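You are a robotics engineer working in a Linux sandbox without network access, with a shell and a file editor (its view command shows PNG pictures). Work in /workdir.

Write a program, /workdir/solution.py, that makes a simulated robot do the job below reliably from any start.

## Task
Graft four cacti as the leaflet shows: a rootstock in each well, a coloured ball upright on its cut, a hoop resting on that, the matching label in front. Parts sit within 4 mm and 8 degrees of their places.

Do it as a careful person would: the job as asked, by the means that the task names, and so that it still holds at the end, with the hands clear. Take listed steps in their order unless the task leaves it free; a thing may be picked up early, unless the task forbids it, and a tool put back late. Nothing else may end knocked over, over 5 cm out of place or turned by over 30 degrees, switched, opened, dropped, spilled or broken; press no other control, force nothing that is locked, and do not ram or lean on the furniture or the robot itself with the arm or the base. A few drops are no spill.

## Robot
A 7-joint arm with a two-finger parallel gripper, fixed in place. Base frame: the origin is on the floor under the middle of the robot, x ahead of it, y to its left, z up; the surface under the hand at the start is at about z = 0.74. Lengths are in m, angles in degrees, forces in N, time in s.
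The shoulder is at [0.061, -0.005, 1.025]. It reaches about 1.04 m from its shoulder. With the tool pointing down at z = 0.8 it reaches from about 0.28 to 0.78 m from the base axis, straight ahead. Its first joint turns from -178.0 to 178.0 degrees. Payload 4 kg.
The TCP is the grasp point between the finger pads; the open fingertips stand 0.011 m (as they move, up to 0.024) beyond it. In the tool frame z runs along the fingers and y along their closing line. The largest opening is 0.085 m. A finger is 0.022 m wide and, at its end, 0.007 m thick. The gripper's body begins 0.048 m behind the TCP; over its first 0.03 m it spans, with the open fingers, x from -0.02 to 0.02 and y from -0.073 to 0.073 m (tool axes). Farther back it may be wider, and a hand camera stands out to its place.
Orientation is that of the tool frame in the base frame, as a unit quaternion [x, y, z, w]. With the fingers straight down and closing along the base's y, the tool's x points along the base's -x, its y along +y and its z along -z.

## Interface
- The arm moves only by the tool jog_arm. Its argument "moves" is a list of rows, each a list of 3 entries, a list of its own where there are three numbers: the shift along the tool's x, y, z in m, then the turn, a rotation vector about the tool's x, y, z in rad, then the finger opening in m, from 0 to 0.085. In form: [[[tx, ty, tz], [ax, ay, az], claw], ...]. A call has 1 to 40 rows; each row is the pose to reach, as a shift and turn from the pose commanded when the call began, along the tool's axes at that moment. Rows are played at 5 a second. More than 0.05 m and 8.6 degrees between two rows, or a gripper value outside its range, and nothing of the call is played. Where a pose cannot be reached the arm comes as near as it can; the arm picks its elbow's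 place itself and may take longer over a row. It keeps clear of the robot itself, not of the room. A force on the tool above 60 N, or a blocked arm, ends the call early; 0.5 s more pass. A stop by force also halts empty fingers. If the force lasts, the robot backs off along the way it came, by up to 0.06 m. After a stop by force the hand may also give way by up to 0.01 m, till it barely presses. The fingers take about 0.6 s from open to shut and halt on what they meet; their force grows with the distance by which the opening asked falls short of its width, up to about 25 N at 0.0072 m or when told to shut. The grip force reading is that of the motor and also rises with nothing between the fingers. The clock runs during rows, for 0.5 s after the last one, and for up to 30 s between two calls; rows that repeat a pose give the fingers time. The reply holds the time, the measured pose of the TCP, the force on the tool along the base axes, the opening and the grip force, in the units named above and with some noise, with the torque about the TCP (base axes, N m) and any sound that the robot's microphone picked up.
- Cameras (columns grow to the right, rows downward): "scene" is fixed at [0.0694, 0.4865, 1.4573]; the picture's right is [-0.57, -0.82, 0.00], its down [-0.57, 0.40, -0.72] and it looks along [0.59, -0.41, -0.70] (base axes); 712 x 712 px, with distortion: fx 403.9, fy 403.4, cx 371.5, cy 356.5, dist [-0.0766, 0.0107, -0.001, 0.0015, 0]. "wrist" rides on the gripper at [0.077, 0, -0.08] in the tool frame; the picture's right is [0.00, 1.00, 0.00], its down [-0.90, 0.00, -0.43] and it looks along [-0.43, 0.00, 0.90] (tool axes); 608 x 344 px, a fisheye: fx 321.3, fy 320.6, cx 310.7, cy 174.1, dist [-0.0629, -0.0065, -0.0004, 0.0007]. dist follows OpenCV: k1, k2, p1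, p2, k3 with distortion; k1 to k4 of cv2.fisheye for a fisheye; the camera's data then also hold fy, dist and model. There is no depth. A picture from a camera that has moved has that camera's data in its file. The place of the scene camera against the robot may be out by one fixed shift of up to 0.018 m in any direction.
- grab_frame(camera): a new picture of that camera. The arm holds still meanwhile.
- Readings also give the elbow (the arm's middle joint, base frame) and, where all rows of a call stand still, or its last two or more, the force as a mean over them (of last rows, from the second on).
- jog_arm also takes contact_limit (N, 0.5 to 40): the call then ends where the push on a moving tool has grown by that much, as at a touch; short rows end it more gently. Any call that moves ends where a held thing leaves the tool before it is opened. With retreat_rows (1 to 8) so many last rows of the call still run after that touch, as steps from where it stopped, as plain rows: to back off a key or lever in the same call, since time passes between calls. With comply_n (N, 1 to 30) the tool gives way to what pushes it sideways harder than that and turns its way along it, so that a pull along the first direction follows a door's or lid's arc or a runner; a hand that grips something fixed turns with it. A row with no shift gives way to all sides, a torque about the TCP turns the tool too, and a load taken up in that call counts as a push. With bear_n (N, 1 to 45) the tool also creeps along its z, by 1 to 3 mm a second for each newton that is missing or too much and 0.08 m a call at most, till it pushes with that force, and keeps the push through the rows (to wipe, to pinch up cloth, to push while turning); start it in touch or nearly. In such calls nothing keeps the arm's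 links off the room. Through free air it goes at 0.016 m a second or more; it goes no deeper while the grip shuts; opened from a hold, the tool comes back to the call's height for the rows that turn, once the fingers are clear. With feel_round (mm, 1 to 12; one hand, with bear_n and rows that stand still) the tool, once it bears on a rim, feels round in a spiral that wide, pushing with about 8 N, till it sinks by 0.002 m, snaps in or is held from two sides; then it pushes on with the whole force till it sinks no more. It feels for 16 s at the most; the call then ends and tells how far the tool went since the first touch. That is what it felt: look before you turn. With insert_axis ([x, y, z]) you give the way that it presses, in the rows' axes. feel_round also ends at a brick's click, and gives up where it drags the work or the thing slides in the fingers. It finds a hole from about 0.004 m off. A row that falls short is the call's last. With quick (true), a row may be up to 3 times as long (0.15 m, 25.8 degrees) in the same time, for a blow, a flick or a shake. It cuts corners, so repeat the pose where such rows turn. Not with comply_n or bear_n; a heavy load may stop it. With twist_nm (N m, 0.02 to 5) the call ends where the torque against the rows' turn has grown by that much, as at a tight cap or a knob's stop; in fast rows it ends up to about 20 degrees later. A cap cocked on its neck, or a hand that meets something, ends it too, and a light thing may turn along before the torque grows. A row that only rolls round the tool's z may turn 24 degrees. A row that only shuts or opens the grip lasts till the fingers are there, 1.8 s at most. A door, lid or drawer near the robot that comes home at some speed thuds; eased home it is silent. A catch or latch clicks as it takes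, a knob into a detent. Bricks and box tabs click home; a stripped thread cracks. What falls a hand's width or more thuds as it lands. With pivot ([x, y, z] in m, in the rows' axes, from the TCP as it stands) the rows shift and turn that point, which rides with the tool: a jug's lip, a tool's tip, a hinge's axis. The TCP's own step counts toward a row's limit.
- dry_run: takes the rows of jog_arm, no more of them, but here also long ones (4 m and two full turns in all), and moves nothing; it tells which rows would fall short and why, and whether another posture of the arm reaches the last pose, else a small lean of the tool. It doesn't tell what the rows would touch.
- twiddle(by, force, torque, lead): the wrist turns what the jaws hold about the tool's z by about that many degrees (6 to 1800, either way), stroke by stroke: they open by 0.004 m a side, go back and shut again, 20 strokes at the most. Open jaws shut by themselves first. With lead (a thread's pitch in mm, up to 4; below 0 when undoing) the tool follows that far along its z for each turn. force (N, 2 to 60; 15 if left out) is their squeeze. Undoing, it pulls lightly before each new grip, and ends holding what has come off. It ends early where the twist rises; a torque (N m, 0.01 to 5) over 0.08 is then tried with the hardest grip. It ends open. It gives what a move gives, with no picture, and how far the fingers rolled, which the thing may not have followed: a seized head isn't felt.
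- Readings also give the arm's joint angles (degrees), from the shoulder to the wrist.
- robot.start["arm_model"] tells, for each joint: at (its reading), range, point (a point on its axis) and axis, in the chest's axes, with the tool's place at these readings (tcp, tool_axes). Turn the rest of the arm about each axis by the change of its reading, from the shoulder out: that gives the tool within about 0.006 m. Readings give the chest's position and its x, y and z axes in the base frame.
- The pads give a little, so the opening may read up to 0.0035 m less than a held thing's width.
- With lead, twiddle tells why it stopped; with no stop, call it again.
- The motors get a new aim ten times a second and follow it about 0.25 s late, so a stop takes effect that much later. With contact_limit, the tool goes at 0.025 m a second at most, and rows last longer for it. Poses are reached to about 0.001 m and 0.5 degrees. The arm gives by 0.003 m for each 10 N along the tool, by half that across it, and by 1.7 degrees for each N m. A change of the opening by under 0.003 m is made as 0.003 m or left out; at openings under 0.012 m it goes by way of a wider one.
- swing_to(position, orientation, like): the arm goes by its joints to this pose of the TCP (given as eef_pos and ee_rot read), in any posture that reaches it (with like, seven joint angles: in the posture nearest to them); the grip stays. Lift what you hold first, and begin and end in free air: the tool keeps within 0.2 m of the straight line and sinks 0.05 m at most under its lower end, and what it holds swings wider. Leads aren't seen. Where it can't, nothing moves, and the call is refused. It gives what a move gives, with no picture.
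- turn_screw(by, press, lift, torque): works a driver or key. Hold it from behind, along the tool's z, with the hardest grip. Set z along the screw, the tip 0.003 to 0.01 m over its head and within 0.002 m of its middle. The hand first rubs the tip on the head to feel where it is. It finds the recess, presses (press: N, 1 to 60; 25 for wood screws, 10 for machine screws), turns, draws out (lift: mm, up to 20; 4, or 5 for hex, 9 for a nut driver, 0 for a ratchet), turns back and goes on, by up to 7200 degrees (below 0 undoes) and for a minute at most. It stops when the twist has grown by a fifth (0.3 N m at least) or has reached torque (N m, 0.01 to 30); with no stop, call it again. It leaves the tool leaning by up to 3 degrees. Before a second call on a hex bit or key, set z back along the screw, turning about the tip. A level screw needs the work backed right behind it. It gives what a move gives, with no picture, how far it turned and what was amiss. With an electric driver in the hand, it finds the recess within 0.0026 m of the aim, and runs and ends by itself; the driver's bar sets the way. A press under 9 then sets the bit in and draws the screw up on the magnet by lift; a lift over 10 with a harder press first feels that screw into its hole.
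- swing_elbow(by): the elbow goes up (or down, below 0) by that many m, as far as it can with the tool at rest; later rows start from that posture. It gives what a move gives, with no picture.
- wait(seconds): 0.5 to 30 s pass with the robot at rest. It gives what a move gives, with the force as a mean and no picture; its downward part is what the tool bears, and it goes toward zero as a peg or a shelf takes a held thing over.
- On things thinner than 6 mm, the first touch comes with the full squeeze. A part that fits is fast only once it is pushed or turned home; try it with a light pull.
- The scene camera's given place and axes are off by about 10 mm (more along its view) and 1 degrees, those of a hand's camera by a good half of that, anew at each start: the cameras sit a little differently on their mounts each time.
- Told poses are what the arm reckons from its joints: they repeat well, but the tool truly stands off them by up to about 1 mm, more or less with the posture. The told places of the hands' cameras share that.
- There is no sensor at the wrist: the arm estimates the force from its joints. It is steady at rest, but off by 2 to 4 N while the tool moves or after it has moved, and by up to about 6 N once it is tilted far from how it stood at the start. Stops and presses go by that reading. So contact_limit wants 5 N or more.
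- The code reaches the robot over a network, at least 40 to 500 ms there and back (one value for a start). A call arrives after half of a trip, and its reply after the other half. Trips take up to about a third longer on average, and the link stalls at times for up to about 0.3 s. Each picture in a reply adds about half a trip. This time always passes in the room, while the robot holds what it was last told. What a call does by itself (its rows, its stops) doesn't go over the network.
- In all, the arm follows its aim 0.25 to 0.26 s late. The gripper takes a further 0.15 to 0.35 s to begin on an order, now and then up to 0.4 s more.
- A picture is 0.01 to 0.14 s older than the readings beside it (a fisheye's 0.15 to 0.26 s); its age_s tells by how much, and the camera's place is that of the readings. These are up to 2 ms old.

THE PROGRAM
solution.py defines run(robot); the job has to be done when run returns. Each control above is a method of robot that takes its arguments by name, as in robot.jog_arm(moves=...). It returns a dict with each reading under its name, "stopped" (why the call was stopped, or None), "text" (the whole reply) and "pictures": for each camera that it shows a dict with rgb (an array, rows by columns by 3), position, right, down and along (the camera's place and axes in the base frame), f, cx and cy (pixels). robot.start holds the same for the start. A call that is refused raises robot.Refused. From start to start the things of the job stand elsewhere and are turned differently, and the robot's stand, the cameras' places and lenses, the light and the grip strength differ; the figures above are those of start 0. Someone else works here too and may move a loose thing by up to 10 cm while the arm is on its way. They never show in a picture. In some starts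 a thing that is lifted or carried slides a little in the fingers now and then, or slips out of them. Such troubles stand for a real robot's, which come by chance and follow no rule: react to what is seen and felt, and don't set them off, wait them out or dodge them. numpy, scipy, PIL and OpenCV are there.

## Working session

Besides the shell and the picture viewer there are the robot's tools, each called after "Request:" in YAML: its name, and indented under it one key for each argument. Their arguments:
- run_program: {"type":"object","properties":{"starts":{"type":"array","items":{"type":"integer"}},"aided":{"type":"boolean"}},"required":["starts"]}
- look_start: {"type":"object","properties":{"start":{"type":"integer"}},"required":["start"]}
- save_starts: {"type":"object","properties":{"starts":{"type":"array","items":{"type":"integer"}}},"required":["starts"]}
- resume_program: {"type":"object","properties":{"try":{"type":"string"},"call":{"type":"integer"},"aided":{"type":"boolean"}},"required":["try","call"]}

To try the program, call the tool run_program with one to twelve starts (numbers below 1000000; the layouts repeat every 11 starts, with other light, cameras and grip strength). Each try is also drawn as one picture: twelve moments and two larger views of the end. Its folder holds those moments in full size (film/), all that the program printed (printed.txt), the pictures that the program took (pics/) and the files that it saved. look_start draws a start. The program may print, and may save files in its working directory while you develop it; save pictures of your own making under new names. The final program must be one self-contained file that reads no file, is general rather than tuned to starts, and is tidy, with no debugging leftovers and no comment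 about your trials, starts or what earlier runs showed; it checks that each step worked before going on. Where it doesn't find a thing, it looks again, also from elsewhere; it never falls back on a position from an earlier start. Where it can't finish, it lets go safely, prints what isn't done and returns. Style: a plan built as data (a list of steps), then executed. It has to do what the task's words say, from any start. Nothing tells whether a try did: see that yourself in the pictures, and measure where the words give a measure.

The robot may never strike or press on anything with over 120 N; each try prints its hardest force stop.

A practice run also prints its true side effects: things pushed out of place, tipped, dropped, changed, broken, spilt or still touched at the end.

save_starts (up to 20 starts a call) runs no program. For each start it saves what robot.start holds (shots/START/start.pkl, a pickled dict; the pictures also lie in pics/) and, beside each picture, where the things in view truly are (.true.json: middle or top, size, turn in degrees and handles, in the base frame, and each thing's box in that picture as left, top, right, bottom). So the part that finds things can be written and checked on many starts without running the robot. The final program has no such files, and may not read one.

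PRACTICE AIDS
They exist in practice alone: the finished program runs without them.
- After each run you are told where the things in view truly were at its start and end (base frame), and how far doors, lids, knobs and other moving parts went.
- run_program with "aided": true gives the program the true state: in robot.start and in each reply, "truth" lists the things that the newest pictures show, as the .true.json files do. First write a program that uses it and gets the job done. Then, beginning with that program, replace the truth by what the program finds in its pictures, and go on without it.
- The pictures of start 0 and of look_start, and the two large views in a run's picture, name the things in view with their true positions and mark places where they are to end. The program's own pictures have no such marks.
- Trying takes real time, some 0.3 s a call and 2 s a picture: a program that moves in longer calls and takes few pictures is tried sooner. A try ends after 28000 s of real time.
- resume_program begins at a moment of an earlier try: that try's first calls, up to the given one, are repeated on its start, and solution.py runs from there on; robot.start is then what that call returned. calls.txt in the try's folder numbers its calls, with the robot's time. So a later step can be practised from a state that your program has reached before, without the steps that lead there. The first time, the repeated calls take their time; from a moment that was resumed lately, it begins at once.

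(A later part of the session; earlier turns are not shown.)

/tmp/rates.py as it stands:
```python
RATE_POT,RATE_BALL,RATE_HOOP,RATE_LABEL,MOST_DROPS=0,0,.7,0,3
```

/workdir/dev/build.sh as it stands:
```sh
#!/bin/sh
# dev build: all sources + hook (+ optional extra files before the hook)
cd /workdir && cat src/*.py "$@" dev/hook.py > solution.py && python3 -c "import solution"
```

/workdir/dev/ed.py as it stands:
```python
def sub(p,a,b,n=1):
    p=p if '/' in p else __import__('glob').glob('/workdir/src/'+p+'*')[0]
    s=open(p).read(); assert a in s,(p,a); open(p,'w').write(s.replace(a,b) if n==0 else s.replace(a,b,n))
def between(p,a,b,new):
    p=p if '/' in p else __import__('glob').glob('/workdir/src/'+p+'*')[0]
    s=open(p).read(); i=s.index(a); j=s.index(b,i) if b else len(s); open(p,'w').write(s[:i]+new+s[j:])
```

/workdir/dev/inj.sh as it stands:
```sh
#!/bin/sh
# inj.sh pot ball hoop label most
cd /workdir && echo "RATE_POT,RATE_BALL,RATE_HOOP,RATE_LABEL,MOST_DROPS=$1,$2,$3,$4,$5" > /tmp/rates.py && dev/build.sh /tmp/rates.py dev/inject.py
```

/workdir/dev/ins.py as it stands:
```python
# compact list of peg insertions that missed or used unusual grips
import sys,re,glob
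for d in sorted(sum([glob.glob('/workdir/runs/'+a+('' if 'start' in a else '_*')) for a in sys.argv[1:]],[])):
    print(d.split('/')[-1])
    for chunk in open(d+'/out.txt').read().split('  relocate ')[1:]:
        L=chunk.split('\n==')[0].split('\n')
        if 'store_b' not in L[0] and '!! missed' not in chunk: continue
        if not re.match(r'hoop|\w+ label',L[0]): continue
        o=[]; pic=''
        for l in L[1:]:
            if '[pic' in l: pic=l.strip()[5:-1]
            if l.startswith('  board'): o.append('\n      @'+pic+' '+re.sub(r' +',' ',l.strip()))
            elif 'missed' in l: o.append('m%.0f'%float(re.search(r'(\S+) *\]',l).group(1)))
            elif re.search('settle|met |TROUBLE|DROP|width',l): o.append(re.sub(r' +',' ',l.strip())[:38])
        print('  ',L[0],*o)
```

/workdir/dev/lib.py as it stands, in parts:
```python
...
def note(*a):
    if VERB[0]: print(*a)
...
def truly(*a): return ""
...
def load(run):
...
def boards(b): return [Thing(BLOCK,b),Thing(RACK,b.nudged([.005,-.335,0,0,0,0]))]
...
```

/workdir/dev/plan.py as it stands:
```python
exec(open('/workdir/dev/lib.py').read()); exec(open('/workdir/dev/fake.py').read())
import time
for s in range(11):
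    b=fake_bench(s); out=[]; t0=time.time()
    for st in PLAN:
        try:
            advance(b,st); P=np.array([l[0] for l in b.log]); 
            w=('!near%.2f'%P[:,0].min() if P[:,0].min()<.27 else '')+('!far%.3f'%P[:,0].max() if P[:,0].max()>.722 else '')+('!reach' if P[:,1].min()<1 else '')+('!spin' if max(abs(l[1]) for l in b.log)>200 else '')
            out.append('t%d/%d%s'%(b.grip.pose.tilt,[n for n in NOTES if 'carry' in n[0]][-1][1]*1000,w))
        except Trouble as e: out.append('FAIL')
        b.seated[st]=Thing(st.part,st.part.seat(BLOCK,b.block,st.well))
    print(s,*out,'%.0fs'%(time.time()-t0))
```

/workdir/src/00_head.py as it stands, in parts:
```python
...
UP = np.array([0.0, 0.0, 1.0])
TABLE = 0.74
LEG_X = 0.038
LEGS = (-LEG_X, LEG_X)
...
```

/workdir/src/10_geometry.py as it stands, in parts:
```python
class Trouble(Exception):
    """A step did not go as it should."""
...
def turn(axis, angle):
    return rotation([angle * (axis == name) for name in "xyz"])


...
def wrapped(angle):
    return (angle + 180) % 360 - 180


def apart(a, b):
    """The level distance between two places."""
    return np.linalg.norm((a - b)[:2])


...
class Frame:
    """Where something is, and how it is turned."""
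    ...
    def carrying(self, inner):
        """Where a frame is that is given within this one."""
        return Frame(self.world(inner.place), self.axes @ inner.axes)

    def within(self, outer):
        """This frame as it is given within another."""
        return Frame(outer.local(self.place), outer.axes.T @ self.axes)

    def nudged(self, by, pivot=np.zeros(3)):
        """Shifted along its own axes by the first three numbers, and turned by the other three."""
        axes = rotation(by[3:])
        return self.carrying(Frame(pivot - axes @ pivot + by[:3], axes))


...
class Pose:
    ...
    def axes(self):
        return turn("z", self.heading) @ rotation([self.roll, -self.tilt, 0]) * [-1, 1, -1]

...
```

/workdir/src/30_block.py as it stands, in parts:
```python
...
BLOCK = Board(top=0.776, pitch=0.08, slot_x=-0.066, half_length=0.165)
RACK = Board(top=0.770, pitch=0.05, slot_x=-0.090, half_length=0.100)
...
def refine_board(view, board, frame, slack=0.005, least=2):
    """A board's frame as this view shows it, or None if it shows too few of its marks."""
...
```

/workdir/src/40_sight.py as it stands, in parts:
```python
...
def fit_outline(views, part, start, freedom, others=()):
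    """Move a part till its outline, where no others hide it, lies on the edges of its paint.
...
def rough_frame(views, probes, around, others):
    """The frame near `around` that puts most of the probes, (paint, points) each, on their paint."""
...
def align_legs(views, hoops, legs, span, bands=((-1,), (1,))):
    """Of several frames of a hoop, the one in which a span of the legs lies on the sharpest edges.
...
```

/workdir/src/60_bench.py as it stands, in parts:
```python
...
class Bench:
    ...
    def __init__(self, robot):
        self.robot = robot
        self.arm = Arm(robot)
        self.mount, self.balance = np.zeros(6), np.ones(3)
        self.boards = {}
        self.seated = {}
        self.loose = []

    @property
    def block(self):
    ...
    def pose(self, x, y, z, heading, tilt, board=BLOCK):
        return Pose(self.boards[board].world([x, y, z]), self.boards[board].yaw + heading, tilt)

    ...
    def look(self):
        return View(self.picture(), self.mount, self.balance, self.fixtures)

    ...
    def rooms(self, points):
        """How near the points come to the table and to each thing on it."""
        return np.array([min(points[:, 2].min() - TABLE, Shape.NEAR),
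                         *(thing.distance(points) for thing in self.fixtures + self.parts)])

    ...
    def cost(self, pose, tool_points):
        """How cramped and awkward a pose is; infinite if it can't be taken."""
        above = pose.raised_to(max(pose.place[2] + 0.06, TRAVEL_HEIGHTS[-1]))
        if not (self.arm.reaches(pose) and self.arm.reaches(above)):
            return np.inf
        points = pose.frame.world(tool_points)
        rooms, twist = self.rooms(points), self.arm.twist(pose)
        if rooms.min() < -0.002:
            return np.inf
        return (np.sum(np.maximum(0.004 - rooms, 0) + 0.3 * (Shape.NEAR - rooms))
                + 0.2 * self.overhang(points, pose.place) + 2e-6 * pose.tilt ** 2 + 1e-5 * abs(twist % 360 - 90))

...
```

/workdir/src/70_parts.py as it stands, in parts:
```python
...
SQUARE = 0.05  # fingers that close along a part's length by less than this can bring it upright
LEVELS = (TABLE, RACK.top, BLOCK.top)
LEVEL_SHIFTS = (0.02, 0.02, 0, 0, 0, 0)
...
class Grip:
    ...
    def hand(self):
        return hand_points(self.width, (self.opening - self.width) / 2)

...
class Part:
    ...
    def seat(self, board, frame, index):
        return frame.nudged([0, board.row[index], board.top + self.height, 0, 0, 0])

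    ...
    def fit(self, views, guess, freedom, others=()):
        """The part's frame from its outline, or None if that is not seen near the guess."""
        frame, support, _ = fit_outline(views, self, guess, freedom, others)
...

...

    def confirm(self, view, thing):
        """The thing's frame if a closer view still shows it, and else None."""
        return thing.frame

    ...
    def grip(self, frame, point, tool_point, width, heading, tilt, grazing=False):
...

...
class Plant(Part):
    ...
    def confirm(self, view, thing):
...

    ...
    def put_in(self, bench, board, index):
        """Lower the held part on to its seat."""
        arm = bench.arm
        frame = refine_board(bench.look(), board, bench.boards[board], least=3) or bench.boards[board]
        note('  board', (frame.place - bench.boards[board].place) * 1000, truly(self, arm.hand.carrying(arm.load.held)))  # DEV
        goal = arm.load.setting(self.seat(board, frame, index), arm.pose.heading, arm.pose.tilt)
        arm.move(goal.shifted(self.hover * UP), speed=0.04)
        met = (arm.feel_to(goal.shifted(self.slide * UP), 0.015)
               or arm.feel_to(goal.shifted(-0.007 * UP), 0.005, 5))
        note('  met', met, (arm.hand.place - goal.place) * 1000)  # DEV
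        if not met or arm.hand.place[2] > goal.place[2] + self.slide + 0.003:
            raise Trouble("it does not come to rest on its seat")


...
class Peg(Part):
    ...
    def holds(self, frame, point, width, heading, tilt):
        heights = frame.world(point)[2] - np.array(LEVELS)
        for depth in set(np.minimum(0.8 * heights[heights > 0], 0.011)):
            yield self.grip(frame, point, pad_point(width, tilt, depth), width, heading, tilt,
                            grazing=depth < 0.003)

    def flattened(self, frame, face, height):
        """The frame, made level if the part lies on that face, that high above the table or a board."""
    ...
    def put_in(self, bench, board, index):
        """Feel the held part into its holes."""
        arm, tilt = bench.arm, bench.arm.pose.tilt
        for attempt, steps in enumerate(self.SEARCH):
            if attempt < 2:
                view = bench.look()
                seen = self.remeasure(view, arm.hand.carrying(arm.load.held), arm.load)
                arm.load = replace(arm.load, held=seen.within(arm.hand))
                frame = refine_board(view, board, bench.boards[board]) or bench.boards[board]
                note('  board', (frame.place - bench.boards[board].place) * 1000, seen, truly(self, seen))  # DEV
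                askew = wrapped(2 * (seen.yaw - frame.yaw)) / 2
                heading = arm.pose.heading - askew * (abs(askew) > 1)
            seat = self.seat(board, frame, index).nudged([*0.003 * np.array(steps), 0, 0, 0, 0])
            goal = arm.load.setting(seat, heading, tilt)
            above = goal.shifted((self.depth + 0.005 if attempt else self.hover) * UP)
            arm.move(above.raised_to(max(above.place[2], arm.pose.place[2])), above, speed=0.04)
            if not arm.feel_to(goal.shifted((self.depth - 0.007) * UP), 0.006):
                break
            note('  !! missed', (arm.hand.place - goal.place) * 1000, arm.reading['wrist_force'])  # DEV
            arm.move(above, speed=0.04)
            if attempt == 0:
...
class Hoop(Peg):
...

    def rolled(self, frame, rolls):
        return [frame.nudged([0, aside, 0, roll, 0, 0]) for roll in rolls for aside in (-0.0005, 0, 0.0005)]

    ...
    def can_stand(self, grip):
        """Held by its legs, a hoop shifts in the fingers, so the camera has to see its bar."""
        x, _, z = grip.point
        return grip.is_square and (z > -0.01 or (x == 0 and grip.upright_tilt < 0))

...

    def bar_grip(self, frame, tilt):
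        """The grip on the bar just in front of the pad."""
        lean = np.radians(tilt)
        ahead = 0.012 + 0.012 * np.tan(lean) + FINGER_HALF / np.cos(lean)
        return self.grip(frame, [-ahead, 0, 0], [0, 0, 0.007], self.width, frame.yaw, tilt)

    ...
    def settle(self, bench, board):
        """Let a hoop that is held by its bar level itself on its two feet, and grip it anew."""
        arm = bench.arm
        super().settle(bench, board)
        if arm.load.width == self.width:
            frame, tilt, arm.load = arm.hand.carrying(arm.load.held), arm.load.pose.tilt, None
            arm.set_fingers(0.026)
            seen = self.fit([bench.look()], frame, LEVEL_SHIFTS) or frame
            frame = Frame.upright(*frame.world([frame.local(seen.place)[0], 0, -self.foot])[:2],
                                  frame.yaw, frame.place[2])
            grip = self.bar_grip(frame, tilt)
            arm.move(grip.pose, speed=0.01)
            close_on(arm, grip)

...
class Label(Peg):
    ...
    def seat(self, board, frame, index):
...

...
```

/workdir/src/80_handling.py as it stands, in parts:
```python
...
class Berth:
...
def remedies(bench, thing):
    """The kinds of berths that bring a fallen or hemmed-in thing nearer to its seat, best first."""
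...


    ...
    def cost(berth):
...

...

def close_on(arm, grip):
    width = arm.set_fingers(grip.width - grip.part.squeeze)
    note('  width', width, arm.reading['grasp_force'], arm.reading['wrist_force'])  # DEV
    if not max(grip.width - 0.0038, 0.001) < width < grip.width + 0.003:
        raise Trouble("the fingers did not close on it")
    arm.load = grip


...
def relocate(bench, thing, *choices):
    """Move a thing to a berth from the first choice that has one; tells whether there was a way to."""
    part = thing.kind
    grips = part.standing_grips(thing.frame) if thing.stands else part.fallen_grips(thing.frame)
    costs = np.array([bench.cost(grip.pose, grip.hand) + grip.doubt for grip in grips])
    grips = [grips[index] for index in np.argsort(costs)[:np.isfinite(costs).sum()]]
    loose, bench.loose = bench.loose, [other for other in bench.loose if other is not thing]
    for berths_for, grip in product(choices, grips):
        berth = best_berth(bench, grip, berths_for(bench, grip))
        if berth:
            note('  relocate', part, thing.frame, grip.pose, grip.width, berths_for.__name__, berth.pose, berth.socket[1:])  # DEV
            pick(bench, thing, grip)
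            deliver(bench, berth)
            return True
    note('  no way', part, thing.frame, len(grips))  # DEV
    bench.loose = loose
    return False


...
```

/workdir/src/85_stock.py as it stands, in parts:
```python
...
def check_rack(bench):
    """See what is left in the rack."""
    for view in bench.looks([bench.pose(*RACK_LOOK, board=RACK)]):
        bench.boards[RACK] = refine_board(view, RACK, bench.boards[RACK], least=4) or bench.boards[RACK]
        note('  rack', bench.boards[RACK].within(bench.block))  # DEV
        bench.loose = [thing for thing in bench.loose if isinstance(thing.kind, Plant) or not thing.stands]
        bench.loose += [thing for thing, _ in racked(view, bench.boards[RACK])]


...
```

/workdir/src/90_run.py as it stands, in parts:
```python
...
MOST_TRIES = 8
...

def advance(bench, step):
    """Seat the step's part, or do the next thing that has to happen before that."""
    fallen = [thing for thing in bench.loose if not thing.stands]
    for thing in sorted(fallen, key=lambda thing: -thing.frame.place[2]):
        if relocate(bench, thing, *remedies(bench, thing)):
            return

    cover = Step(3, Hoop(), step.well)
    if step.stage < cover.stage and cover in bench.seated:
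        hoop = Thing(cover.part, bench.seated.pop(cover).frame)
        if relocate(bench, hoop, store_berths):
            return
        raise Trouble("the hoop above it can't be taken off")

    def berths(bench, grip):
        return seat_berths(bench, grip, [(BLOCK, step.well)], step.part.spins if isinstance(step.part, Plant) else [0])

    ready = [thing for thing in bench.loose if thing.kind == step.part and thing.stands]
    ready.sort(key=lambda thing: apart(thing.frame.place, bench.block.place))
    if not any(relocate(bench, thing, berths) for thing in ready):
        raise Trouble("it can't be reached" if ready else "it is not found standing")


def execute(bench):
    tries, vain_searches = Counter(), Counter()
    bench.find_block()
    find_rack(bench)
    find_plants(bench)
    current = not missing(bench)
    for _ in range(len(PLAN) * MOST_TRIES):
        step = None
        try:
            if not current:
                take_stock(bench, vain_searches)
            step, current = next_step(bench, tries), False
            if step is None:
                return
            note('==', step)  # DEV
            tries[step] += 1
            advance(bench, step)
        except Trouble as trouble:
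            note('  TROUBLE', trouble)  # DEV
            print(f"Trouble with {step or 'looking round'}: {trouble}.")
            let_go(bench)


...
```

```bash
cd /workdir && export OMP_NUM_THREADS=1 && python3 - <<'E'
exec(open('dev/ed.py').read())
# hoop: stands upright, any-leg grips, pitch
between('70','''    def rolled(self''','''    def confirm(self, view, thing):
        """The open fingers''','''    def rolled(self, frame, rolls, pitches=(0,)):
        return [frame.nudged([0, aside, 0, roll, pitch, 0])
                for roll, pitch, aside in product(rolls, pitches, (-0.0005, 0, 0.0005))]

    def make_out(self, views, around, others):
        """The bar is fitted by its outline, and the legs are then sought all round it."""
        frame = rough_frame(views, self.probes, around, others)
        for rolls in (np.arange(0, 360, 0.7), np.arange(0, 360, 0.7), np.arange(-5, 5, 0.2)):
            frame, support, _ = fit_outline(views, self, frame, (0.01, 0.01, 0.01, 0, 15, 15), others)
            frame = align_legs(views, self.rolled(frame, rolls), LEGS, (0.014, 0.095),
                               bands=[np.linspace(-1, 1, 5)])
            if abs(frame.axes[2, 0]) < 0.05 and min(abs(frame.place[2] - self.foot - LEVELS)) < 0.003:
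                frame = Frame(frame.place, turn("z", frame.yaw))
            note('   fit', self, len(views), frame, support)  # DEV
        return self.flattened(frame, [0, 1, 0], 0.011) if support > self.least_support else None

''')
sub('70','LEVELS = (TABLE, RACK.top, BLOCK.top)','LEVELS = np.array([TABLE, RACK.top, BLOCK.top])')
sub('70','np.array(LEVELS)','LEVELS')
between('70','''        x, _, z = grip.point
        return grip.is_square and''','''    def bar_grip(''','''        return grip.is_square and (grip.point[2] > -0.01 or grip.upright_tilt < 0)

    def remeasure(self, view, frame, grip):
        frame = self.fit([view], frame, (0.01, 0.01, 0, 0, 0, 5)) or frame
        if grip.width == self.width:
            hoops, legs = self.rolled(frame, np.linspace(-7, 7, 71)), [-LEG_X]
        else:
            hoops, legs = self.rolled(frame, np.linspace(-12, 12, 81), np.linspace(-3, 3, 13)), LEGS
        return align_legs([view], hoops, legs, (0.014, 0.124))

''')
between('70','''        """Feel the held part into its holes."""''','''            seat = self.seat(board, frame, index).nudged([*0.003''','''        """Feel the held part into its holes."""
        arm = bench.arm
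        for attempt, steps in enumerate(self.SEARCH):
            view = bench.look()
            seen = self.remeasure(view, arm.hand.carrying(arm.load.held), arm.load)
            arm.load = replace(arm.load, held=seen.within(arm.hand))
            frame = refine_board(view, board, bench.boards[board]) or bench.boards[board]
            note('  board', (frame.place - bench.boards[board].place) * 1000, seen, truly(self, seen))  # DEV
            askew = wrapped(2 * (seen.yaw - frame.yaw)) / 2
            heading, tilt = arm.pose.heading - askew * (abs(askew) > 1), arm.load.upright_tilt
''')
sub('70','goal.place[2] + self.slide + 0.003:','goal.place[2] + self.slide:')
# swept approach
sub('60','''        if rooms.min() < -0.002:
            return np.inf
''','''        if rooms.min() < -0.002 or any(self.rooms(points + z * UP).min() < -0.002 for z in (0.025, 0.05)):
            return np.inf
''')
sub('60','''"""How cramped and awkward a pose is; infinite if it can't be taken."""''','''"""How cramped and awkward a pose is; infinite if the hand can't come down to it."""''')
# stock
sub('85','''        bench.loose = [thing for thing in bench.loose if isinstance(thing.kind, Plant) or not thing.stands]
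''','''        bench.loose = [thing for thing in bench.loose if not is_racked(thing)]
''')
sub('85','''    """See what is left in the rack."""
''','''    """See what is left in the rack."""
    def is_racked(thing):
        return isinstance(thing.kind, Peg) and thing.stands and any(
            apart(thing.frame.place, thing.kind.seat(RACK, bench.boards[RACK], index).place) < 0.015
            for index in range(len(RACK.row)))

''')
# tries
between('90','''def advance(bench, step):''','''    cover = Step''','''def clear_fallen(bench, tries):
    """Bring the topmost fallen part a move nearer to standing; tells whether one was moved."""
    fallen = [thing for thing in bench.loose if not thing.stands and tries[thing.kind] < 3 * MOST_TRIES]
    for thing in sorted(fallen, key=lambda thing: -thing.frame.place[2]):
        tries[thing.kind] += 1
        if relocate(bench, thing, *remedies(bench, thing)):
            return True
    return False


def advance(bench, step):
    """Seat the step's part, or take off the hoop that is in its way."""
''')
sub('90','''            tries[step] += 1
            advance(bench, step)
''','''            if not clear_fallen(bench, tries):
                tries[step] += 1
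                advance(bench, step)
''')
sub('80','''    costs = np.array([bench.cost(grip.pose, grip.hand) + grip.doubt for grip in grips])
''','''    costs = np.array([bench.cost(grip.pose, grip.hand) + grip.doubt
                      + 0.006 * bench.missed_grips[part, round(grip.width, 3)] for grip in grips])
''')
sub('80','''def close_on(arm, grip):
    width = arm.set_fingers''','''def close_on(bench, grip):
    arm = bench.arm
    width = arm.set_fingers''')
sub('80','''        raise Trouble("the fingers did not close on it")''','''        bench.missed_grips[grip.part, round(grip.width, 3)] += 1
        raise Trouble("the fingers did not close on it")''')
sub('80','    close_on(arm, grip)','    close_on(bench, grip)')
sub('70','close_on(arm, grip)','close_on(bench, grip)')
sub('60','''        self.loose = []
''','''        self.loose = []
        self.missed_grips = Counter()
''')
E
time python3 dev/plan.py 2>&1 | tail -15
```

```text
0 t-10/57 t10/57 t0/52 t-20/52 t0/31 t0/31 t0/31 t0/13 t10/58 t10/58 t10/58 t10/52 t19/44 t19/44 t19/44 t19/44 16s
1 t0/57 t0/57 t10/52 t0/52 t0/37 t0/13 t0/13 t0/13 t10/58 t10/58 t16/58 t28/52 t19/44 FAIL t19/44 t19/44 18s
2 t0/57 t20/64 t-10/57 t-20/52 t0/31 t0/13 t0/25 t0/13 t10/58 t10/58 t10/58 t10/52 t19/44 t19/44 t19/44 t19/44 15s
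3 t0/57 t10/52 t0/52 t20/57 t0/31 t-10/31 t0/31 t0/13 t10/58 t10/58 t10/58 t10/52 t19/44 t19/44 t19/44 t19/44 17s
4 t0/57 t10/57 t10/57 t0/52 t0/31 t0/31 t0/31 t0/13 t10/58 t10/58 t10/58 t10/52 t19/44 t19/44 t19/44 t19/44 19s
5 t-10/57 t0/57 t0/52 t0/52 t0/31 t0/13 t0/13 t0/13 t10/58 t10/58 t13/58 t22/52 t19/44 FAIL t19/44 t19/44 18s
6 t0/57 t0/57 t0/52 t-10/52 t0/37 t0/13 t0/37 t0/13 t10/58 t10/58 t16/58 t28/52 t19/44 t19/44 t19/44 t19/44 19s
7 t0/57 t10/57 t0/52 t20/57 t0/31 t0/13 t0/31 t0/13 t10/58 t10/58 t10/58 t10/52 t19/44 t19/44 t19/44 t19/44 17s
8 t0/57 t0/57 t-10/57 t10/52 t0/37 t0/13 t0/13 t0/13 t10/58 t10/58 t10/58 t10/52 t19/44 t19/44 t19/44 t19/44 20s
9 t10/52 t0/57 t0/57 t-20/52 t0/37 t0/31 t-10/31 t0/13 t10/58 t10/58 t10/58 t10/52 t19/44 t19/44 t19/44 t19/44 17s
10 t0/57 t0/57 t0/57 t0/52 t0/13 t0/13 t0/13 t0/13 t10/58 t10/58 t10/58 t16/52 t19/44 t19/44 t19/44 t19/44 19s
real	3m15.738s
user	3m14.256s
sys	0m1.339s
```

```bash
cd /workdir && dev/inj.sh 0 0 .7 0 3
```

```text
(no output)
```

Request:
run_program:
  starts: [103,106,109,111]
  aided: true

```text
start 103: the program ran to its end; ended at 1126 s after 511 calls; force stops 0; side effects: none; picture: runs/023_start103/film.png
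truly, at the start (base frame, m): potted rootstock middle [0.602, 0.267, 0.785], turned -17.0 degrees; red cactus ball middle [0.488, 0.351, 0.753], turned -81.0 degrees; grafting hoop middle [0.645, -0.247, 0.812], turned 7.0 degrees; red plant label middle [0.562, -0.306, 0.782], turned -83.0 degrees; potted rootstock middle [0.559, 0.405, 0.785], turned -79.0 degrees; yellow cactus ball middle [0.497, 0.241, 0.753], turned -69.0 degrees; grafting hoop middle [0.652, -0.296, 0.812], turned 7.0 degrees; yellow plant label middle [0.575, -0.405, 0.782], turned -83.0 degrees; potted rootstock middle [0.706, 0.209, 0.785], turned -94.0 degrees; pink cactus ball middle [0.424, 0.46, 0.753], turned -10.0 degrees; grafting hoop middle [0.658, -0.346, 0.812], turned 7.0 degrees; pink plant label middle [0.556, -0.256, 0.782], turned -83.0 degrees; potted rootstock middle [0.684, 0.314, 0.785], turned -99.0 degrees; orange cactus ball middle [0.406, 0.204, 0.753], turned -101.0 degrees; grafting hoop middle [0.664, -0.396, 0.812], turned 7.0 degrees; orange plant label middle [0.569, -0.356, 0.782], turned -83.0 degrees
truly, at the end (base frame, m): potted rootstock middle [0.612, -0.026, 0.795], turned -38.0 degrees; red cactus ball middle [0.592, 0.132, 0.853], turned -104.0 degrees; grafting hoop middle [0.593, 0.131, 0.818], turned -173.0 degrees; red plant label middle [0.526, 0.123, 0.788], turned -83.0 degrees; potted rootstock middle [0.592, 0.132, 0.795], turned -101.0 degrees; yellow cactus ball middle [0.602, 0.052, 0.853], turned -92.0 degrees; grafting hoop middle [0.603, 0.052, 0.818], turned 7.0 degrees; yellow plant label middle [0.537, 0.044, 0.788], turned -83.0 degrees; potted rootstock middle [0.623, -0.105, 0.795], turned -117.0 degrees; pink cactus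 ball middle [0.612, -0.027, 0.853], turned -62.0 degrees; grafting hoop middle [0.613, -0.028, 0.818], turned 7.0 degrees; pink plant label middle [0.547, -0.036, 0.788], turned -83.0 degrees; potted rootstock middle [0.602, 0.053, 0.795], turned -122.0 degrees; orange cactus ball middle [0.621, -0.107, 0.853], turned -138.0 degrees; grafting hoop middle [0.622, -0.107, 0.818], turned 7.0 degrees; orange plant label middle [0.557, -0.114, 0.788], turned -83.0 degrees
Trouble with the hoop at well 1: it slipped out of the fingers.
Trouble with the hoop at well 1: it slipped out of the fingers.
Trouble with the hoop at well 1: it slipped out of the fingers.
Trouble with the red label at well 1: it slipped out of the fingers.
All four cacti are grafted.

start 106: the program ran to its end; ended at 1842 s after 832 calls; force stops 0; side effects: none; picture: runs/023_start106/film.png
truly, at the start (base frame, m): potted rootstock middle [0.624, 0.231, 0.785], turned -112.0 degrees; red cactus ball middle [0.514, 0.338, 0.753], turned -78.0 degrees; grafting hoop middle [0.654, -0.265, 0.812], turned 4.0 degrees; red plant label middle [0.568, -0.32, 0.782], turned -86.0 degrees; potted rootstock middle [0.627, 0.379, 0.785], turned -38.0 degrees; yellow cactus ball middle [0.429, 0.139, 0.753], turned -104.0 degrees; grafting hoop middle [0.658, -0.315, 0.812], turned 4.0 degrees; yellow plant label middle [0.575, -0.42, 0.782], turned -86.0 degrees; potted rootstock middle [0.751, 0.274, 0.785], turned -69.0 degrees; pink cactus ball middle [0.467, 0.445, 0.753], turned -123.0 degrees; grafting hoop middle [0.661, -0.365, 0.812], turned 4.0 degrees; pink plant label middle [0.564, -0.27, 0.782], turned -86.0 degrees; potted rootstock middle [0.754, 0.378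, 0.785], turned -106.0 degrees; orange cactus ball middle [0.423, 0.24, 0.753], turned -123.0 degrees; grafting hoop middle [0.665, -0.415, 0.812], turned 4.0 degrees; orange plant label middle [0.571, -0.37, 0.782], turned -86.0 degrees
truly, at the end (base frame, m): potted rootstock middle [0.638, -0.124, 0.795], turned -138.0 degrees; red cactus ball middle [0.62, 0.115, 0.853], turned -104.0 degrees; grafting hoop middle [0.62, 0.115, 0.818], turned 4.0 degrees; red plant label middle [0.555, 0.11, 0.788], turned -86.0 degrees; potted rootstock middle [0.626, 0.036, 0.795], turned -64.0 degrees; yellow cactus ball middle [0.626, 0.035, 0.853], turned -115.0 degrees; grafting hoop middle [0.627, 0.035, 0.818], turned 4.0 degrees; yellow plant label middle [0.56, 0.03, 0.788], turned -86.0 degrees; potted rootstock middle [0.633, -0.043, 0.795], turned -50.0 degrees; pink cactus ball middle [0.632, -0.045, 0.853], turned -178.0 degrees; grafting hoop middle [0.632, -0.045, 0.818], turned 4.0 degrees; pink plant label middle [0.566, -0.049, 0.788], turned -86.0 degrees; potted rootstock middle [0.621, 0.116, 0.795], turned 64.0 degrees; orange cactus ball middle [0.638, -0.124, 0.853], turned -163.0 degrees; grafting hoop middle [0.638, -0.125, 0.818], turned 4.0 degrees; orange plant label middle [0.572, -0.129, 0.788], turned -86.0 degrees
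Trouble with the hoop at well 1: it slipped out of the fingers.
Trouble with the hoop at well 1: it slipped out of the fingers.
Trouble with the hoop at well 1: it does not find its holes.
While putting a part away: it slipped out of the fingers.
Trouble with the hoop at well 1: the fingers did not close on it.
All four cacti are grafted.

start 109: the program ran to its end; ended at 1496 s after 684 calls; force stops 0; side effects: none; picture: runs/023_start109/film.png
truly, at the start (base frame, m): potted rootstock middle [0.615, 0.065, 0.785], turned -97.0 degrees; red cactus ball middle [0.426, 0.084, 0.753], turned -90.0 degrees; grafting hoop middle [0.567, -0.428, 0.812], turned -4.0 degrees; red plant label middle [0.473, -0.469, 0.782], turned -94.0 degrees; potted rootstock middle [0.624, 0.209, 0.785], turned -123.0 degrees; yellow cactus ball middle [0.484, 0.059, 0.753], turned -127.0 degrees; grafting hoop middle [0.563, -0.478, 0.812], turned -4.0 degrees; yellow plant label middle [0.466, -0.569, 0.782], turned -94.0 degrees; potted rootstock middle [0.719, 0.008, 0.785], turned 79.0 degrees; pink cactus ball middle [0.638, 0.3, 0.753], turned 145.0 degrees; grafting hoop middle [0.559, -0.527, 0.812], turned -4.0 degrees; pink plant label middle [0.477, -0.419, 0.782], turned -94.0 degrees; potted rootstock middle [0.704, 0.138, 0.785], turned -86.0 degrees; orange cactus ball middle [0.623, 0.128, 0.753], turned -125.0 degrees; grafting hoop middle [0.555, -0.577, 0.812], turned -4.0 degrees; orange plant label middle [0.47, -0.519, 0.782], turned -94.0 degrees
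truly, at the end (base frame, m): potted rootstock middle [0.58, -0.207, 0.795], turned -169.0 degrees; red cactus ball middle [0.59, -0.046, 0.853], turned -109.0 degrees; grafting hoop middle [0.59, -0.047, 0.818], turned -4.0 degrees; red plant label middle [0.523, -0.041, 0.788], turned -94.0 degrees; potted rootstock middle [0.59, -0.046, 0.795], turned -143.0 degrees; yellow cactus ball middle [0.584, -0.124, 0.853], turned -148.0 degrees; grafting hoop middle [0.584, -0.126, 0.818], turned -4.0 degrees; yellow plant label middle [0.518, -0.121, 0.788], turned -94.0 degrees; potted rootstock middle [0.574, -0.287, 0.795], turned 50.0 degrees; pink cactus ball middle [0.578, -0.206, 0.853], turned 131.0 degrees; grafting hoop middle [0.57, -0.228, 0.787], turned -4.0 degrees; pink plant label middle [0.512, -0.201, 0.788], turned -94.0 degrees; potted rootstock middle [0.584, -0.128, 0.795], turned -115.0 degrees; orange cactus ball middle [0.572, -0.286, 0.853], turned -158.0 degrees; grafting hoop middle [0.578, -0.207, 0.818], turned -4.0 degrees; orange plant label middle [0.47, -0.519, 0.782], turned -94.0 degrees
Trouble with the rootstock at well 2: it is no longer there.
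Trouble with the hoop at well 3: it slipped out of the fingers.
Trouble with the hoop at well 3: it slipped out of the fingers.
Trouble with the hoop at well 3: it slipped out of the fingers.
Trouble with the hoop at well 4: it is not found standing.
Trouble with the hoop at well 4: it is not found standing.
Trouble with the hoop at well 4: it is not found standing.
Trouble with the hoop at well 4: it is not found standing.
Trouble with the hoop at well 4: it is not found standing.
Trouble with the hoop at well 4: it is not found standing.
Trouble with the hoop at well 4: it is not found standing.
Trouble with the hoop at well 4: it is not found standing.
Not done: the hoop at well 4, the orange label at well 4.

start 111: the program ran to its end; ended at 1563 s after 686 calls; force stops 0; side effects: none; picture: runs/023_start111/film.png
truly, at the start (base frame, m): potted rootstock middle [0.683, -0.02, 0.785], turned 15.0 degrees; red cactus ball middle [0.474, 0.1, 0.753], turned -82.0 degrees; grafting hoop middle [0.577, -0.455, 0.812], turned -1.0 degrees; red plant label middle [0.486, -0.501, 0.782], turned -91.0 degrees; potted rootstock middle [0.582, 0.05, 0.785], turned -82.0 degrees; yellow cactus ball middle [0.414, -0.012, 0.753], turned -102.0 degrees; grafting hoop middle [0.576, -0.504, 0.812], turned -1.0 degrees; yellow plant label middle [0.484, -0.601, 0.782], turned -91.0 degrees; potted rootstock middle [0.772, 0.04, 0.785], turned -104.0 degrees; pink cactus ball middle [0.56, 0.2, 0.753], turned 105.0 degrees; grafting hoop middle [0.575, -0.554, 0.812], turned -1.0 degrees; pink plant label middle [0.487, -0.451, 0.782], turned -91.0 degrees; potted rootstock middle [0.69, 0.11, 0.785], turned -77.0 degrees; orange cactus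 ball middle [0.587, 0.127, 0.753], turned -53.0 degrees; grafting hoop middle [0.574, -0.604, 0.812], turned -1.0 degrees; orange plant label middle [0.485, -0.551, 0.782], turned -91.0 degrees
truly, at the end (base frame, m): potted rootstock middle [0.575, -0.312, 0.795], turned 14.0 degrees; red cactus ball middle [0.583, -0.075, 0.853], turned -98.0 degrees; grafting hoop middle [0.579, -0.153, 0.818], turned 179.0 degrees; red plant label middle [0.514, -0.071, 0.788], turned -91.0 degrees; potted rootstock middle [0.577, -0.232, 0.795], turned -113.0 degrees; yellow cactus ball middle [0.579, -0.153, 0.853], turned -118.0 degrees; grafting hoop middle [0.576, -0.233, 0.818], turned -1.0 degrees; yellow plant label middle [0.513, -0.152, 0.788], turned -91.0 degrees; potted rootstock middle [0.58, -0.152, 0.795], turned -120.0 degrees; pink cactus ball middle [0.577, -0.233, 0.853], turned 59.0 degrees; grafting hoop middle [0.575, -0.313, 0.818], turned -1.0 degrees; pink plant label middle [0.511, -0.231, 0.788], turned -91.0 degrees; potted rootstock middle [0.58, -0.072, 0.795], turned -92.0 degrees; orange cactus ball middle [0.575, -0.312, 0.853], turned -99.0 degrees; grafting hoop middle [0.581, -0.072, 0.818], turned -1.0 degrees; orange plant label middle [0.51, -0.312, 0.788], turned -91.0 degrees
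Trouble with the hoop at well 1: it slipped out of the fingers.
Trouble with the hoop at well 1: it slipped out of the fingers.
Trouble with the hoop at well 1: it slipped out of the fingers.
All four cacti are grafted.
```

```bash
cd /workdir && python3 dev/sum.py 023; python3 dev/judge.py 023; python3 dev/ins.py 023
```

```text
023_start103 | h1@196 DROP | h1@226 ex:hoop l90/90 e1 | h1@228 DROP | h1@260 ex:hoop l90/90 e1 | h1@283 DROP | h4@372 miss22 | l1@399 LEFT | 
023_start106 | h1@204 DROP | h1@231 ex:hoop l0/0 e1 | h1@234 DROP | h1@262 ex:hoop l179/180 e1 | h1@302 ex:hoop l87/87 e1 | h1@311 miss29 | h1@318 miss27 | h1@322 miss26 | h1@326 miss26 | h1@330 miss26 | h1@334 miss26 | h1@338 miss27 | h1@342 miss26 | h1@346 miss28 | h1@350 miss27 | h1@354 miss28 | h1@358 miss29 | h1@362 miss29 | h1@366 miss29 | h1@370 miss29 | h1@374 miss29 | h1@378 miss28 | h1@382 miss29 | h1@386 miss28 | h1@390 miss29 | h1@394 miss28 | h1@398 miss29 | h1@402 miss29 | h1@406 miss29 | it does not find its holes | ...
023_start109 | r2@69 it is no longer there | r2@92 ex:rootstock l2/0 e1 | h3@267 DROP | h3@300 ex:hoop l89/90 e1 | h3@302 DROP | h3@333 ex:hoop l88/90 e1 | h3@335 DROP | h3@366 ex:hoop l68/90 e20 | h3@397 ex:ball l52/52 e1 | b3@397 no way hoop  | b3@445 ex:ball l53/52 e1 | no way hoop  | b3@492 ex:ball l1/0 e1 | no way hoop  | h3@514 no way hoop  | h3@523 miss37 | h4@548 no way hoop  | it is not found standing | h4@556 no way hoop  | it is not found standing | h4@564 no way hoop  | it is not found standing | h4@572 no way hoop  | it is not found standing | h4@580 no way hoop  | it is not found standing | h4@588 no way hoop  | it is not found standing | h4@596 no way hoop  | it is not found standing | ...
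023_start111 | h1@200 DROP | h1@233 ex:hoop l12/9 e5 | h1@276 ex:hoop l90/90 e1 | h1@301 DROP | h1@330 ex:hoop l90/89 e2 | h1@368 ex:hoop l90/90 e0 | h1@376 miss23 | h1@383 miss28 | h1@387 miss28 | h1@391 miss28 | h1@395 miss27 | h1@414 DROP | h1@446 ex:hoop l179/180 e0 | h2@486 ex:hoop l90/90 e1 | 
023_start103 | OK  | root 1.3mm 0° | actus 1.6mm 0° | hoop 1.8mm 0° | plant 0.8mm 0°
023_start106 | OK  | root 1.8mm 0° | actus 0.5mm 0° | hoop 0.8mm 0° | plant 0.7mm 0°
023_start109 | BAD | root 3.2mm 0° | actus 2.1mm 0° | hoop 65.2mm 90° | plant 241.0mm 3°
023_start111 | BAD | root 1.6mm 0° | actus 4.3mm 0° | hoop 1.4mm 1° | plant 1.2mm 0°
023_start103
   hoop F(0.4611 0.0172 0.7510 y-0.4 l90.0) P(0.4227 -0.0380 0.7672 h269.6 t45.0) 0.004 store_berths P(0.6805 -0.2241 0.8185 h97.4 t-45.0) (0,) width 0.0048 31.4 [-2.0, 0.1, -1.1] !! DROP hoop 6 F(0.4557 -0.1017 0.9152 TROUBLE it slipped out of the fingers
   hoop F(0.4583 -0.1358 0.7510 y-42.9 l90.0) P(0.3926 -0.1506 0.7672 h227.1 t45.0) 0.004 store_berths P(0.6805 -0.2241 0.8185 h97.4 t-45.0) (0,) width 0.0048 31.0 [-1.3, 0.4, -1.1] 
      @268 board [0. 0. 0.] F(0.6446 -0.2449 0.9259 y-176.0 l0.3) TRUE-est [ 1.1 -0.9 -0.9] yaw -176.0 tilt 0 met False [0.268 0.168 0.342]
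   hoop F(0.6646 -0.3931 0.8740 y7.5 l0.0) P(0.6384 -0.3966 0.8809 h7.5 t10.0) 0.016 berths P(0.5959 -0.1095 0.8869 h7.4 t10.0) (3,) width 0.016 33.9 [-1.0, 1.4, -1.1] 
      @372 board [-0.229 -0.251 0. ] F(0.6226 -0.1044 0.9322 y8.7 l0.2) TRUE-est [ 0.2 -1.4 -0.2] yaw 7.0 tilt 0 m22 settle [0.431 0.002 2.416] width 0.016 33.6 [-0.7, -0.1, 1.0] 
      @383 board [-0.282 0.015 0. ] F(0.6217 -0.1060 0.9317 y7.4 l0.5) TRUE-est [ 0.6 -1.5 0.3] yaw 6.0 tilt 0 met False [ 0.135 0.469 -0.486]
023_start106
   hoop F(0.4691 -0.1630 0.7864 y-109.6 l87.4) P(0.4712 -0.1562 0.8234 h72.7 t-50.0) 0.014 store_berths P(0.6169 -0.2672 0.8827 h4.4 t37.4) (0,) width 0.0159 38.4 [0.2, 0.4, 2.1] 
      @311 board [0. 0. 0.] F(0.6434 -0.2646 0.9254 y-175.8 l3.0) TRUE-est [ 8.8 0.6 -1.4] yaw 5.0 tilt 1 m29 settle [ 1.989 -0.018 2.329] 
      @318 board [0. 0. 0.] F(0.6535 -0.2645 0.9232 y-175.8 l1.6) TRUE-est [10.3 0.4 1.8] yaw 5.0 tilt 3 m27 
      @322 board [0. 0. 0.] F(0.6518 -0.2678 0.9044 y-177.8 l3.8) TRUE-est [9.3 0. 2.5] yaw 4.0 tilt 5 m26 
      @326 board [0. 0. 0.] F(0.6510 -0.2700 0.9043 y-176.0 l3.0) TRUE-est [6.8 2.5 1.6] yaw 6.0 tilt 2 m26 
      @330 board [0. 0. 0.] F(0.6647 -0.2634 0.9048 y-174.2 l3.1) TRUE-est [-2.7 -0.4 1.1] yaw 6.0 tilt 1 m26 
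      @334 board [0. 0. 0.] F(0.6466 -0.2612 0.9042 y-176.9 l5.6) TRUE-est [ 1.4 -4. 0.5] yaw 5.0 tilt 2 m26 
      @338 board [0. 0. 0.] F(0.6644 -0.2730 0.9043 y-172.6 l1.1) TRUE-est [-6.3 -0.6 0.7] yaw 6.0 tilt 2 m27 
      @342 board [0. 0. 0.] F(0.6525 -0.2681 0.9045 y-175.9 l2.0) TRUE-est [-8.5 -0.6 1.4] yaw 3.0 tilt 4 m26 
      @346 board [0. 0. 0.] F(0.6488 -0.2625 0.9041 y-175.4 l2.8) TRUE-est [-9.8 -0.2 0.8] yaw 3.0 tilt 2 m28 
      @350 board [0. 0. 0.] F(0.6568 -0.2684 0.9044 y-175.4 l0.8) TRUE-est [-10.7 -0.5 1.6] yaw 3.0 tilt 5 m27 
      @354 board [0. 0. 0.] F(0.6562 -0.2631 0.9047 y-175.9 l0.8) TRUE-est [-10.5 0.7 1.2] yaw 3.0 tilt 6 m28 
      @358 board [0. 0. 0.] F(0.6472 -0.2650 0.9043 y-175.9 l2.8) TRUE-est [-13.2 -0.3 1.6] yaw 3.0 tilt 5 m29 
      @362 board [0.226 1.001 0. ] F(0.6543 -0.2700 0.9046 y-175.6 l0.9) TRUE-est [-14.2 0.2 2.4] yaw 3.0 tilt 8 m29 
      @366 board [0. 0. 0.] F(0.6523 -0.2567 0.9039 y-175.1 l2.5) TRUE-est [-14. -2.9 2. ] yaw 4.0 tilt 9 m29 
      @370 board [0.393 0.876 0. ] F(0.6598 -0.2680 0.9047 y-175.6 l2.2) TRUE-est [-17.1 -0.2 2.2] yaw 3.0 tilt 9 m29 
      @374 board [0. 0. 0.] F(0.6479 -0.2631 0.9044 y-175.2 l2.2) TRUE-est [-13.8 -0.8 3.5] yaw 4.0 tilt 11 m29 
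      @378 board [0. 0. 0.] F(0.6469 -0.2582 0.9048 y-175.6 l2.4) TRUE-est [-11.6 -0.6 2.2] yaw 3.0 tilt 9 m28 
      @382 board [0. 0. 0.] F(0.6505 -0.2670 0.9043 y-175.5 l2.8) TRUE-est [-15. -1.3 1.6] yaw 3.0 tilt 7 m29 
      @386 board [0. 0. 0.] F(0.6490 -0.2546 0.9043 y-175.9 l3.6) TRUE-est [-11.8 -0.3 2.6] yaw 3.0 tilt 10 m28 
      @390 board [-0.347 0.999 0. ] F(0.6563 -0.2657 0.9047 y-175.5 l2.5) TRUE-est [-14.5 -0.6 1.2] yaw 3.0 tilt 7 m29 
      @394 board [-0.007 0.626 0. ] F(0.6559 -0.2530 0.9047 y-175.6 l2.3) TRUE-est [-11.5 -1.4 2.3] yaw 3.0 tilt 9 m28 
      @398 board [0.496 0.871 0. ] F(0.6589 -0.2661 0.9047 y-175.6 l2.5) TRUE-est [-15.1 -0.4 1.3] yaw 3.0 tilt 8 m29 
      @402 board [0. 0. 0.] F(0.6591 -0.2557 0.9038 y-175.5 l2.0) TRUE-est [-14.5 -0.2 3.2] yaw 3.0 tilt 10 m29 
      @406 board [0.171 1.58 0. ] F(0.6476 -0.2662 0.9050 y-175.6 l2.4) TRUE-est [-12.5 -0.4 1.9] yaw 3.0 tilt 9 m29 TROUBLE it does not find its holes !! DROP hoop 3 F(0.6180 -0.2656 0.9414
   hoop F(0.4788 -0.1609 0.7510 y-21.0 l90.0) P(0.4234 -0.1990 0.7672 h249.0 t45.0) 0.004 store_berths P(0.6901 -0.2453 0.8185 h94.3 t-45.0) (0,) width 0.0049 35.9 [-0.6, -0.4, 0.6] 
      @483 board [0. 0. 0.] F(0.6541 -0.2659 0.9259 y-171.6 l2.4) TRUE-est [ 0.1 -1.8 -1. ] yaw 8.0 tilt 0 m26 settle [-0.532 -0.002 0.481] 
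      @490 board [0. 0. 0.] F(0.6517 -0.2659 0.9252 y-174.7 l0.7) TRUE-est [-0.1 -1.7 -0.2] yaw 5.0 tilt 2 m26 
      @494 board [-1.963 -0.454 0. ] F(0.6527 -0.2646 0.9049 y-174.7 l3.2) TRUE-est [-2.8 -1.8 0. ] yaw 5.0 tilt 2 m26 
      @498 board [-1.657 -0.23 0. ] F(0.6437 -0.2646 0.9050 y-175.1 l0.4) TRUE-est [ 0.2 -2. -0. ] yaw 4.0 tilt 3 m26 
      @502 board [-2.077 0.018 0. ] F(0.6520 -0.2672 0.9048 y-177.4 l5.4) TRUE-est [-3.5 -6.5 -0.1] yaw 2.0 tilt 3 m26 
      @506 board [0. 0. 0.] F(0.6450 -0.2615 0.9044 y-175.0 l11.7) TRUE-est [ -1.4 -19.1 -0.7] yaw 3.0 tilt 8 met True [ 0.519 0.343 20.04 ]
   hoop F(0.4787 -0.1596 0.7510 y-21.4 l90.0) P(0.4231 -0.1974 0.7672 h248.6 t45.0) 0.004 store_berths P(0.6901 -0.2453 0.8185 h94.3 t-45.0) (0,) width 0.0049 36.0 [0.8, 0.1, 0.5] 
      @614 board [0. 0. 0.] F(0.6537 -0.2662 0.9260 y-179.0 l2.5) TRUE-est [ 0.3 -0.5 -0.1] yaw 1.0 tilt 0 m26 settle [-0.387 -0.001 0.357] 
      @621 board [0. 0. 0.] F(0.6528 -0.2634 0.9254 y-176.3 l0.2) TRUE-est [ 0.1 -0.4 0.6] yaw 3.0 tilt 2 m26 
      @625 board [-1.25 0.131 0. ] F(0.6525 -0.2645 0.9047 y-176.7 l0.7) TRUE-est [-0.7 0.2 0.3] yaw 3.0 tilt 2 m26 
      @629 board [0. 0. 0.] F(0.6492 -0.2654 0.9048 y-176.9 l0.5) TRUE-est [ 0.1 -0. 0.2] yaw 3.0 tilt 1 m26 
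      @633 board [-1.575 -0.379 0. ] F(0.6530 -0.2677 0.9049 y-175.2 l0.1) TRUE-est [-0.2 0.7 0.1] yaw 4.0 tilt 1 met False [ 1.032 0.099 -0.07 ]
023_start109
   hoop F(0.5556 -0.5749 0.8740 y-3.9 l0.0) P(0.5268 -0.5729 0.8807 h-3.9 t16.0) 0.016 berths P(0.5485 -0.2035 0.8867 h-4.0 t16.0) (2,) width 0.016 29.1 [-1.7, -0.8, 1.1] 
      @523 board [0.038 0.274 0. ] F(0.5776 -0.2044 0.9318 y-3.3 l0.9) TRUE-est [0.1 0.3 0.2] yaw -4.0 tilt 0 m37 settle [2.333 0.054 8.137] width 0.016 28.9 [0.8, 1.4, 0.8] 
      @534 board [ 0.1 -0.063 0. ] F(0.5777 -0.2042 0.9321 y-3.3 l1.5) TRUE-est [ 0.3 -0.5 0.9] yaw -4.0 tilt 1 met False [ 0.364 0.905 -0.393]
023_start111
   hoop F(0.3863 0.0727 0.7510 y-175.3 l90.0) P(0.3530 0.0142 0.7672 h274.7 t45.0) 0.004 store_berths P(0.6153 -0.4370 0.8185 h89.0 t-45.0) (0,) width 0.0048 41.9 [0.0, -1.6, 0.0] 
      @286 board [0. 0. 0.] F(0.5772 -0.4518 0.9247 y-4.1 l0.7) TRUE-est [-0.9 -0.3 -0.7] yaw -4.0 tilt 0 met False [1.238 0.061 0.422]
   hoop F(0.4263 -0.3408 0.7510 y-40.5 l90.0) P(0.3614 -0.3583 0.7672 h229.5 t45.0) 0.004 store_berths P(0.6153 -0.4370 0.8185 h89.0 t-45.0) (0,) width 0.0048 41.8 [-0.5, -3.1, -1.4] 
      @376 board [0. 0. 0.] F(0.5770 -0.4520 0.9254 y179.0 l12.1) TRUE-est [ -0.8 -13. -0.7] yaw 3.0 tilt 0 m23 settle [ 2.153 0.004 -1.402] 
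      @383 board [0. 0. 0.] F(0.5744 -0.4527 0.9282 y-175.1 l11.1) TRUE-est [-0.3 -2.4 -2.3] yaw 4.0 tilt 12 m28 
      @387 board [0. 0. 0.] F(0.5753 -0.4506 0.9049 y178.3 l1.5) TRUE-est [ 0.3 -0.9 -1.9] yaw -2.0 tilt 1 m28 
      @391 board [-1.306 -0.444 0. ] F(0.5723 -0.4524 0.9047 y178.3 l1.1) TRUE-est [-0.3 -1.3 -1.7] yaw -2.0 tilt 1 m28 
      @395 board [0. 0. 0.] F(0.5737 -0.4559 0.9048 y178.3 l1.0) TRUE-est [-0.6 -0.4 -1.8] yaw -2.0 tilt 0 m27 
      @399 board [-1.147 -0.196 0. ] F(0.5741 -0.4490 0.9042 y178.3 l0.7) TRUE-est [ 0.1 -0.1 -1.2] yaw -2.0 tilt 0 met False [-1.299 0.476 2.019]
   hoop F(0.4837 0.1703 0.7510 y18.3 l90.0) P(0.4651 0.1056 0.7672 h288.3 t45.0) 0.004 store_berths P(0.6153 -0.4370 0.8185 h89.0 t-45.0) (0,) width 0.0048 41.4 [0.6, -1.2, 0.6] 
      @498 board [0. 0. 0.] F(0.5753 -0.4521 0.9254 y-175.2 l1.1) TRUE-est [-0.5 -0.7 -0.4] yaw -176.0 tilt 0 met False [0.87 0.855 1.492]
```

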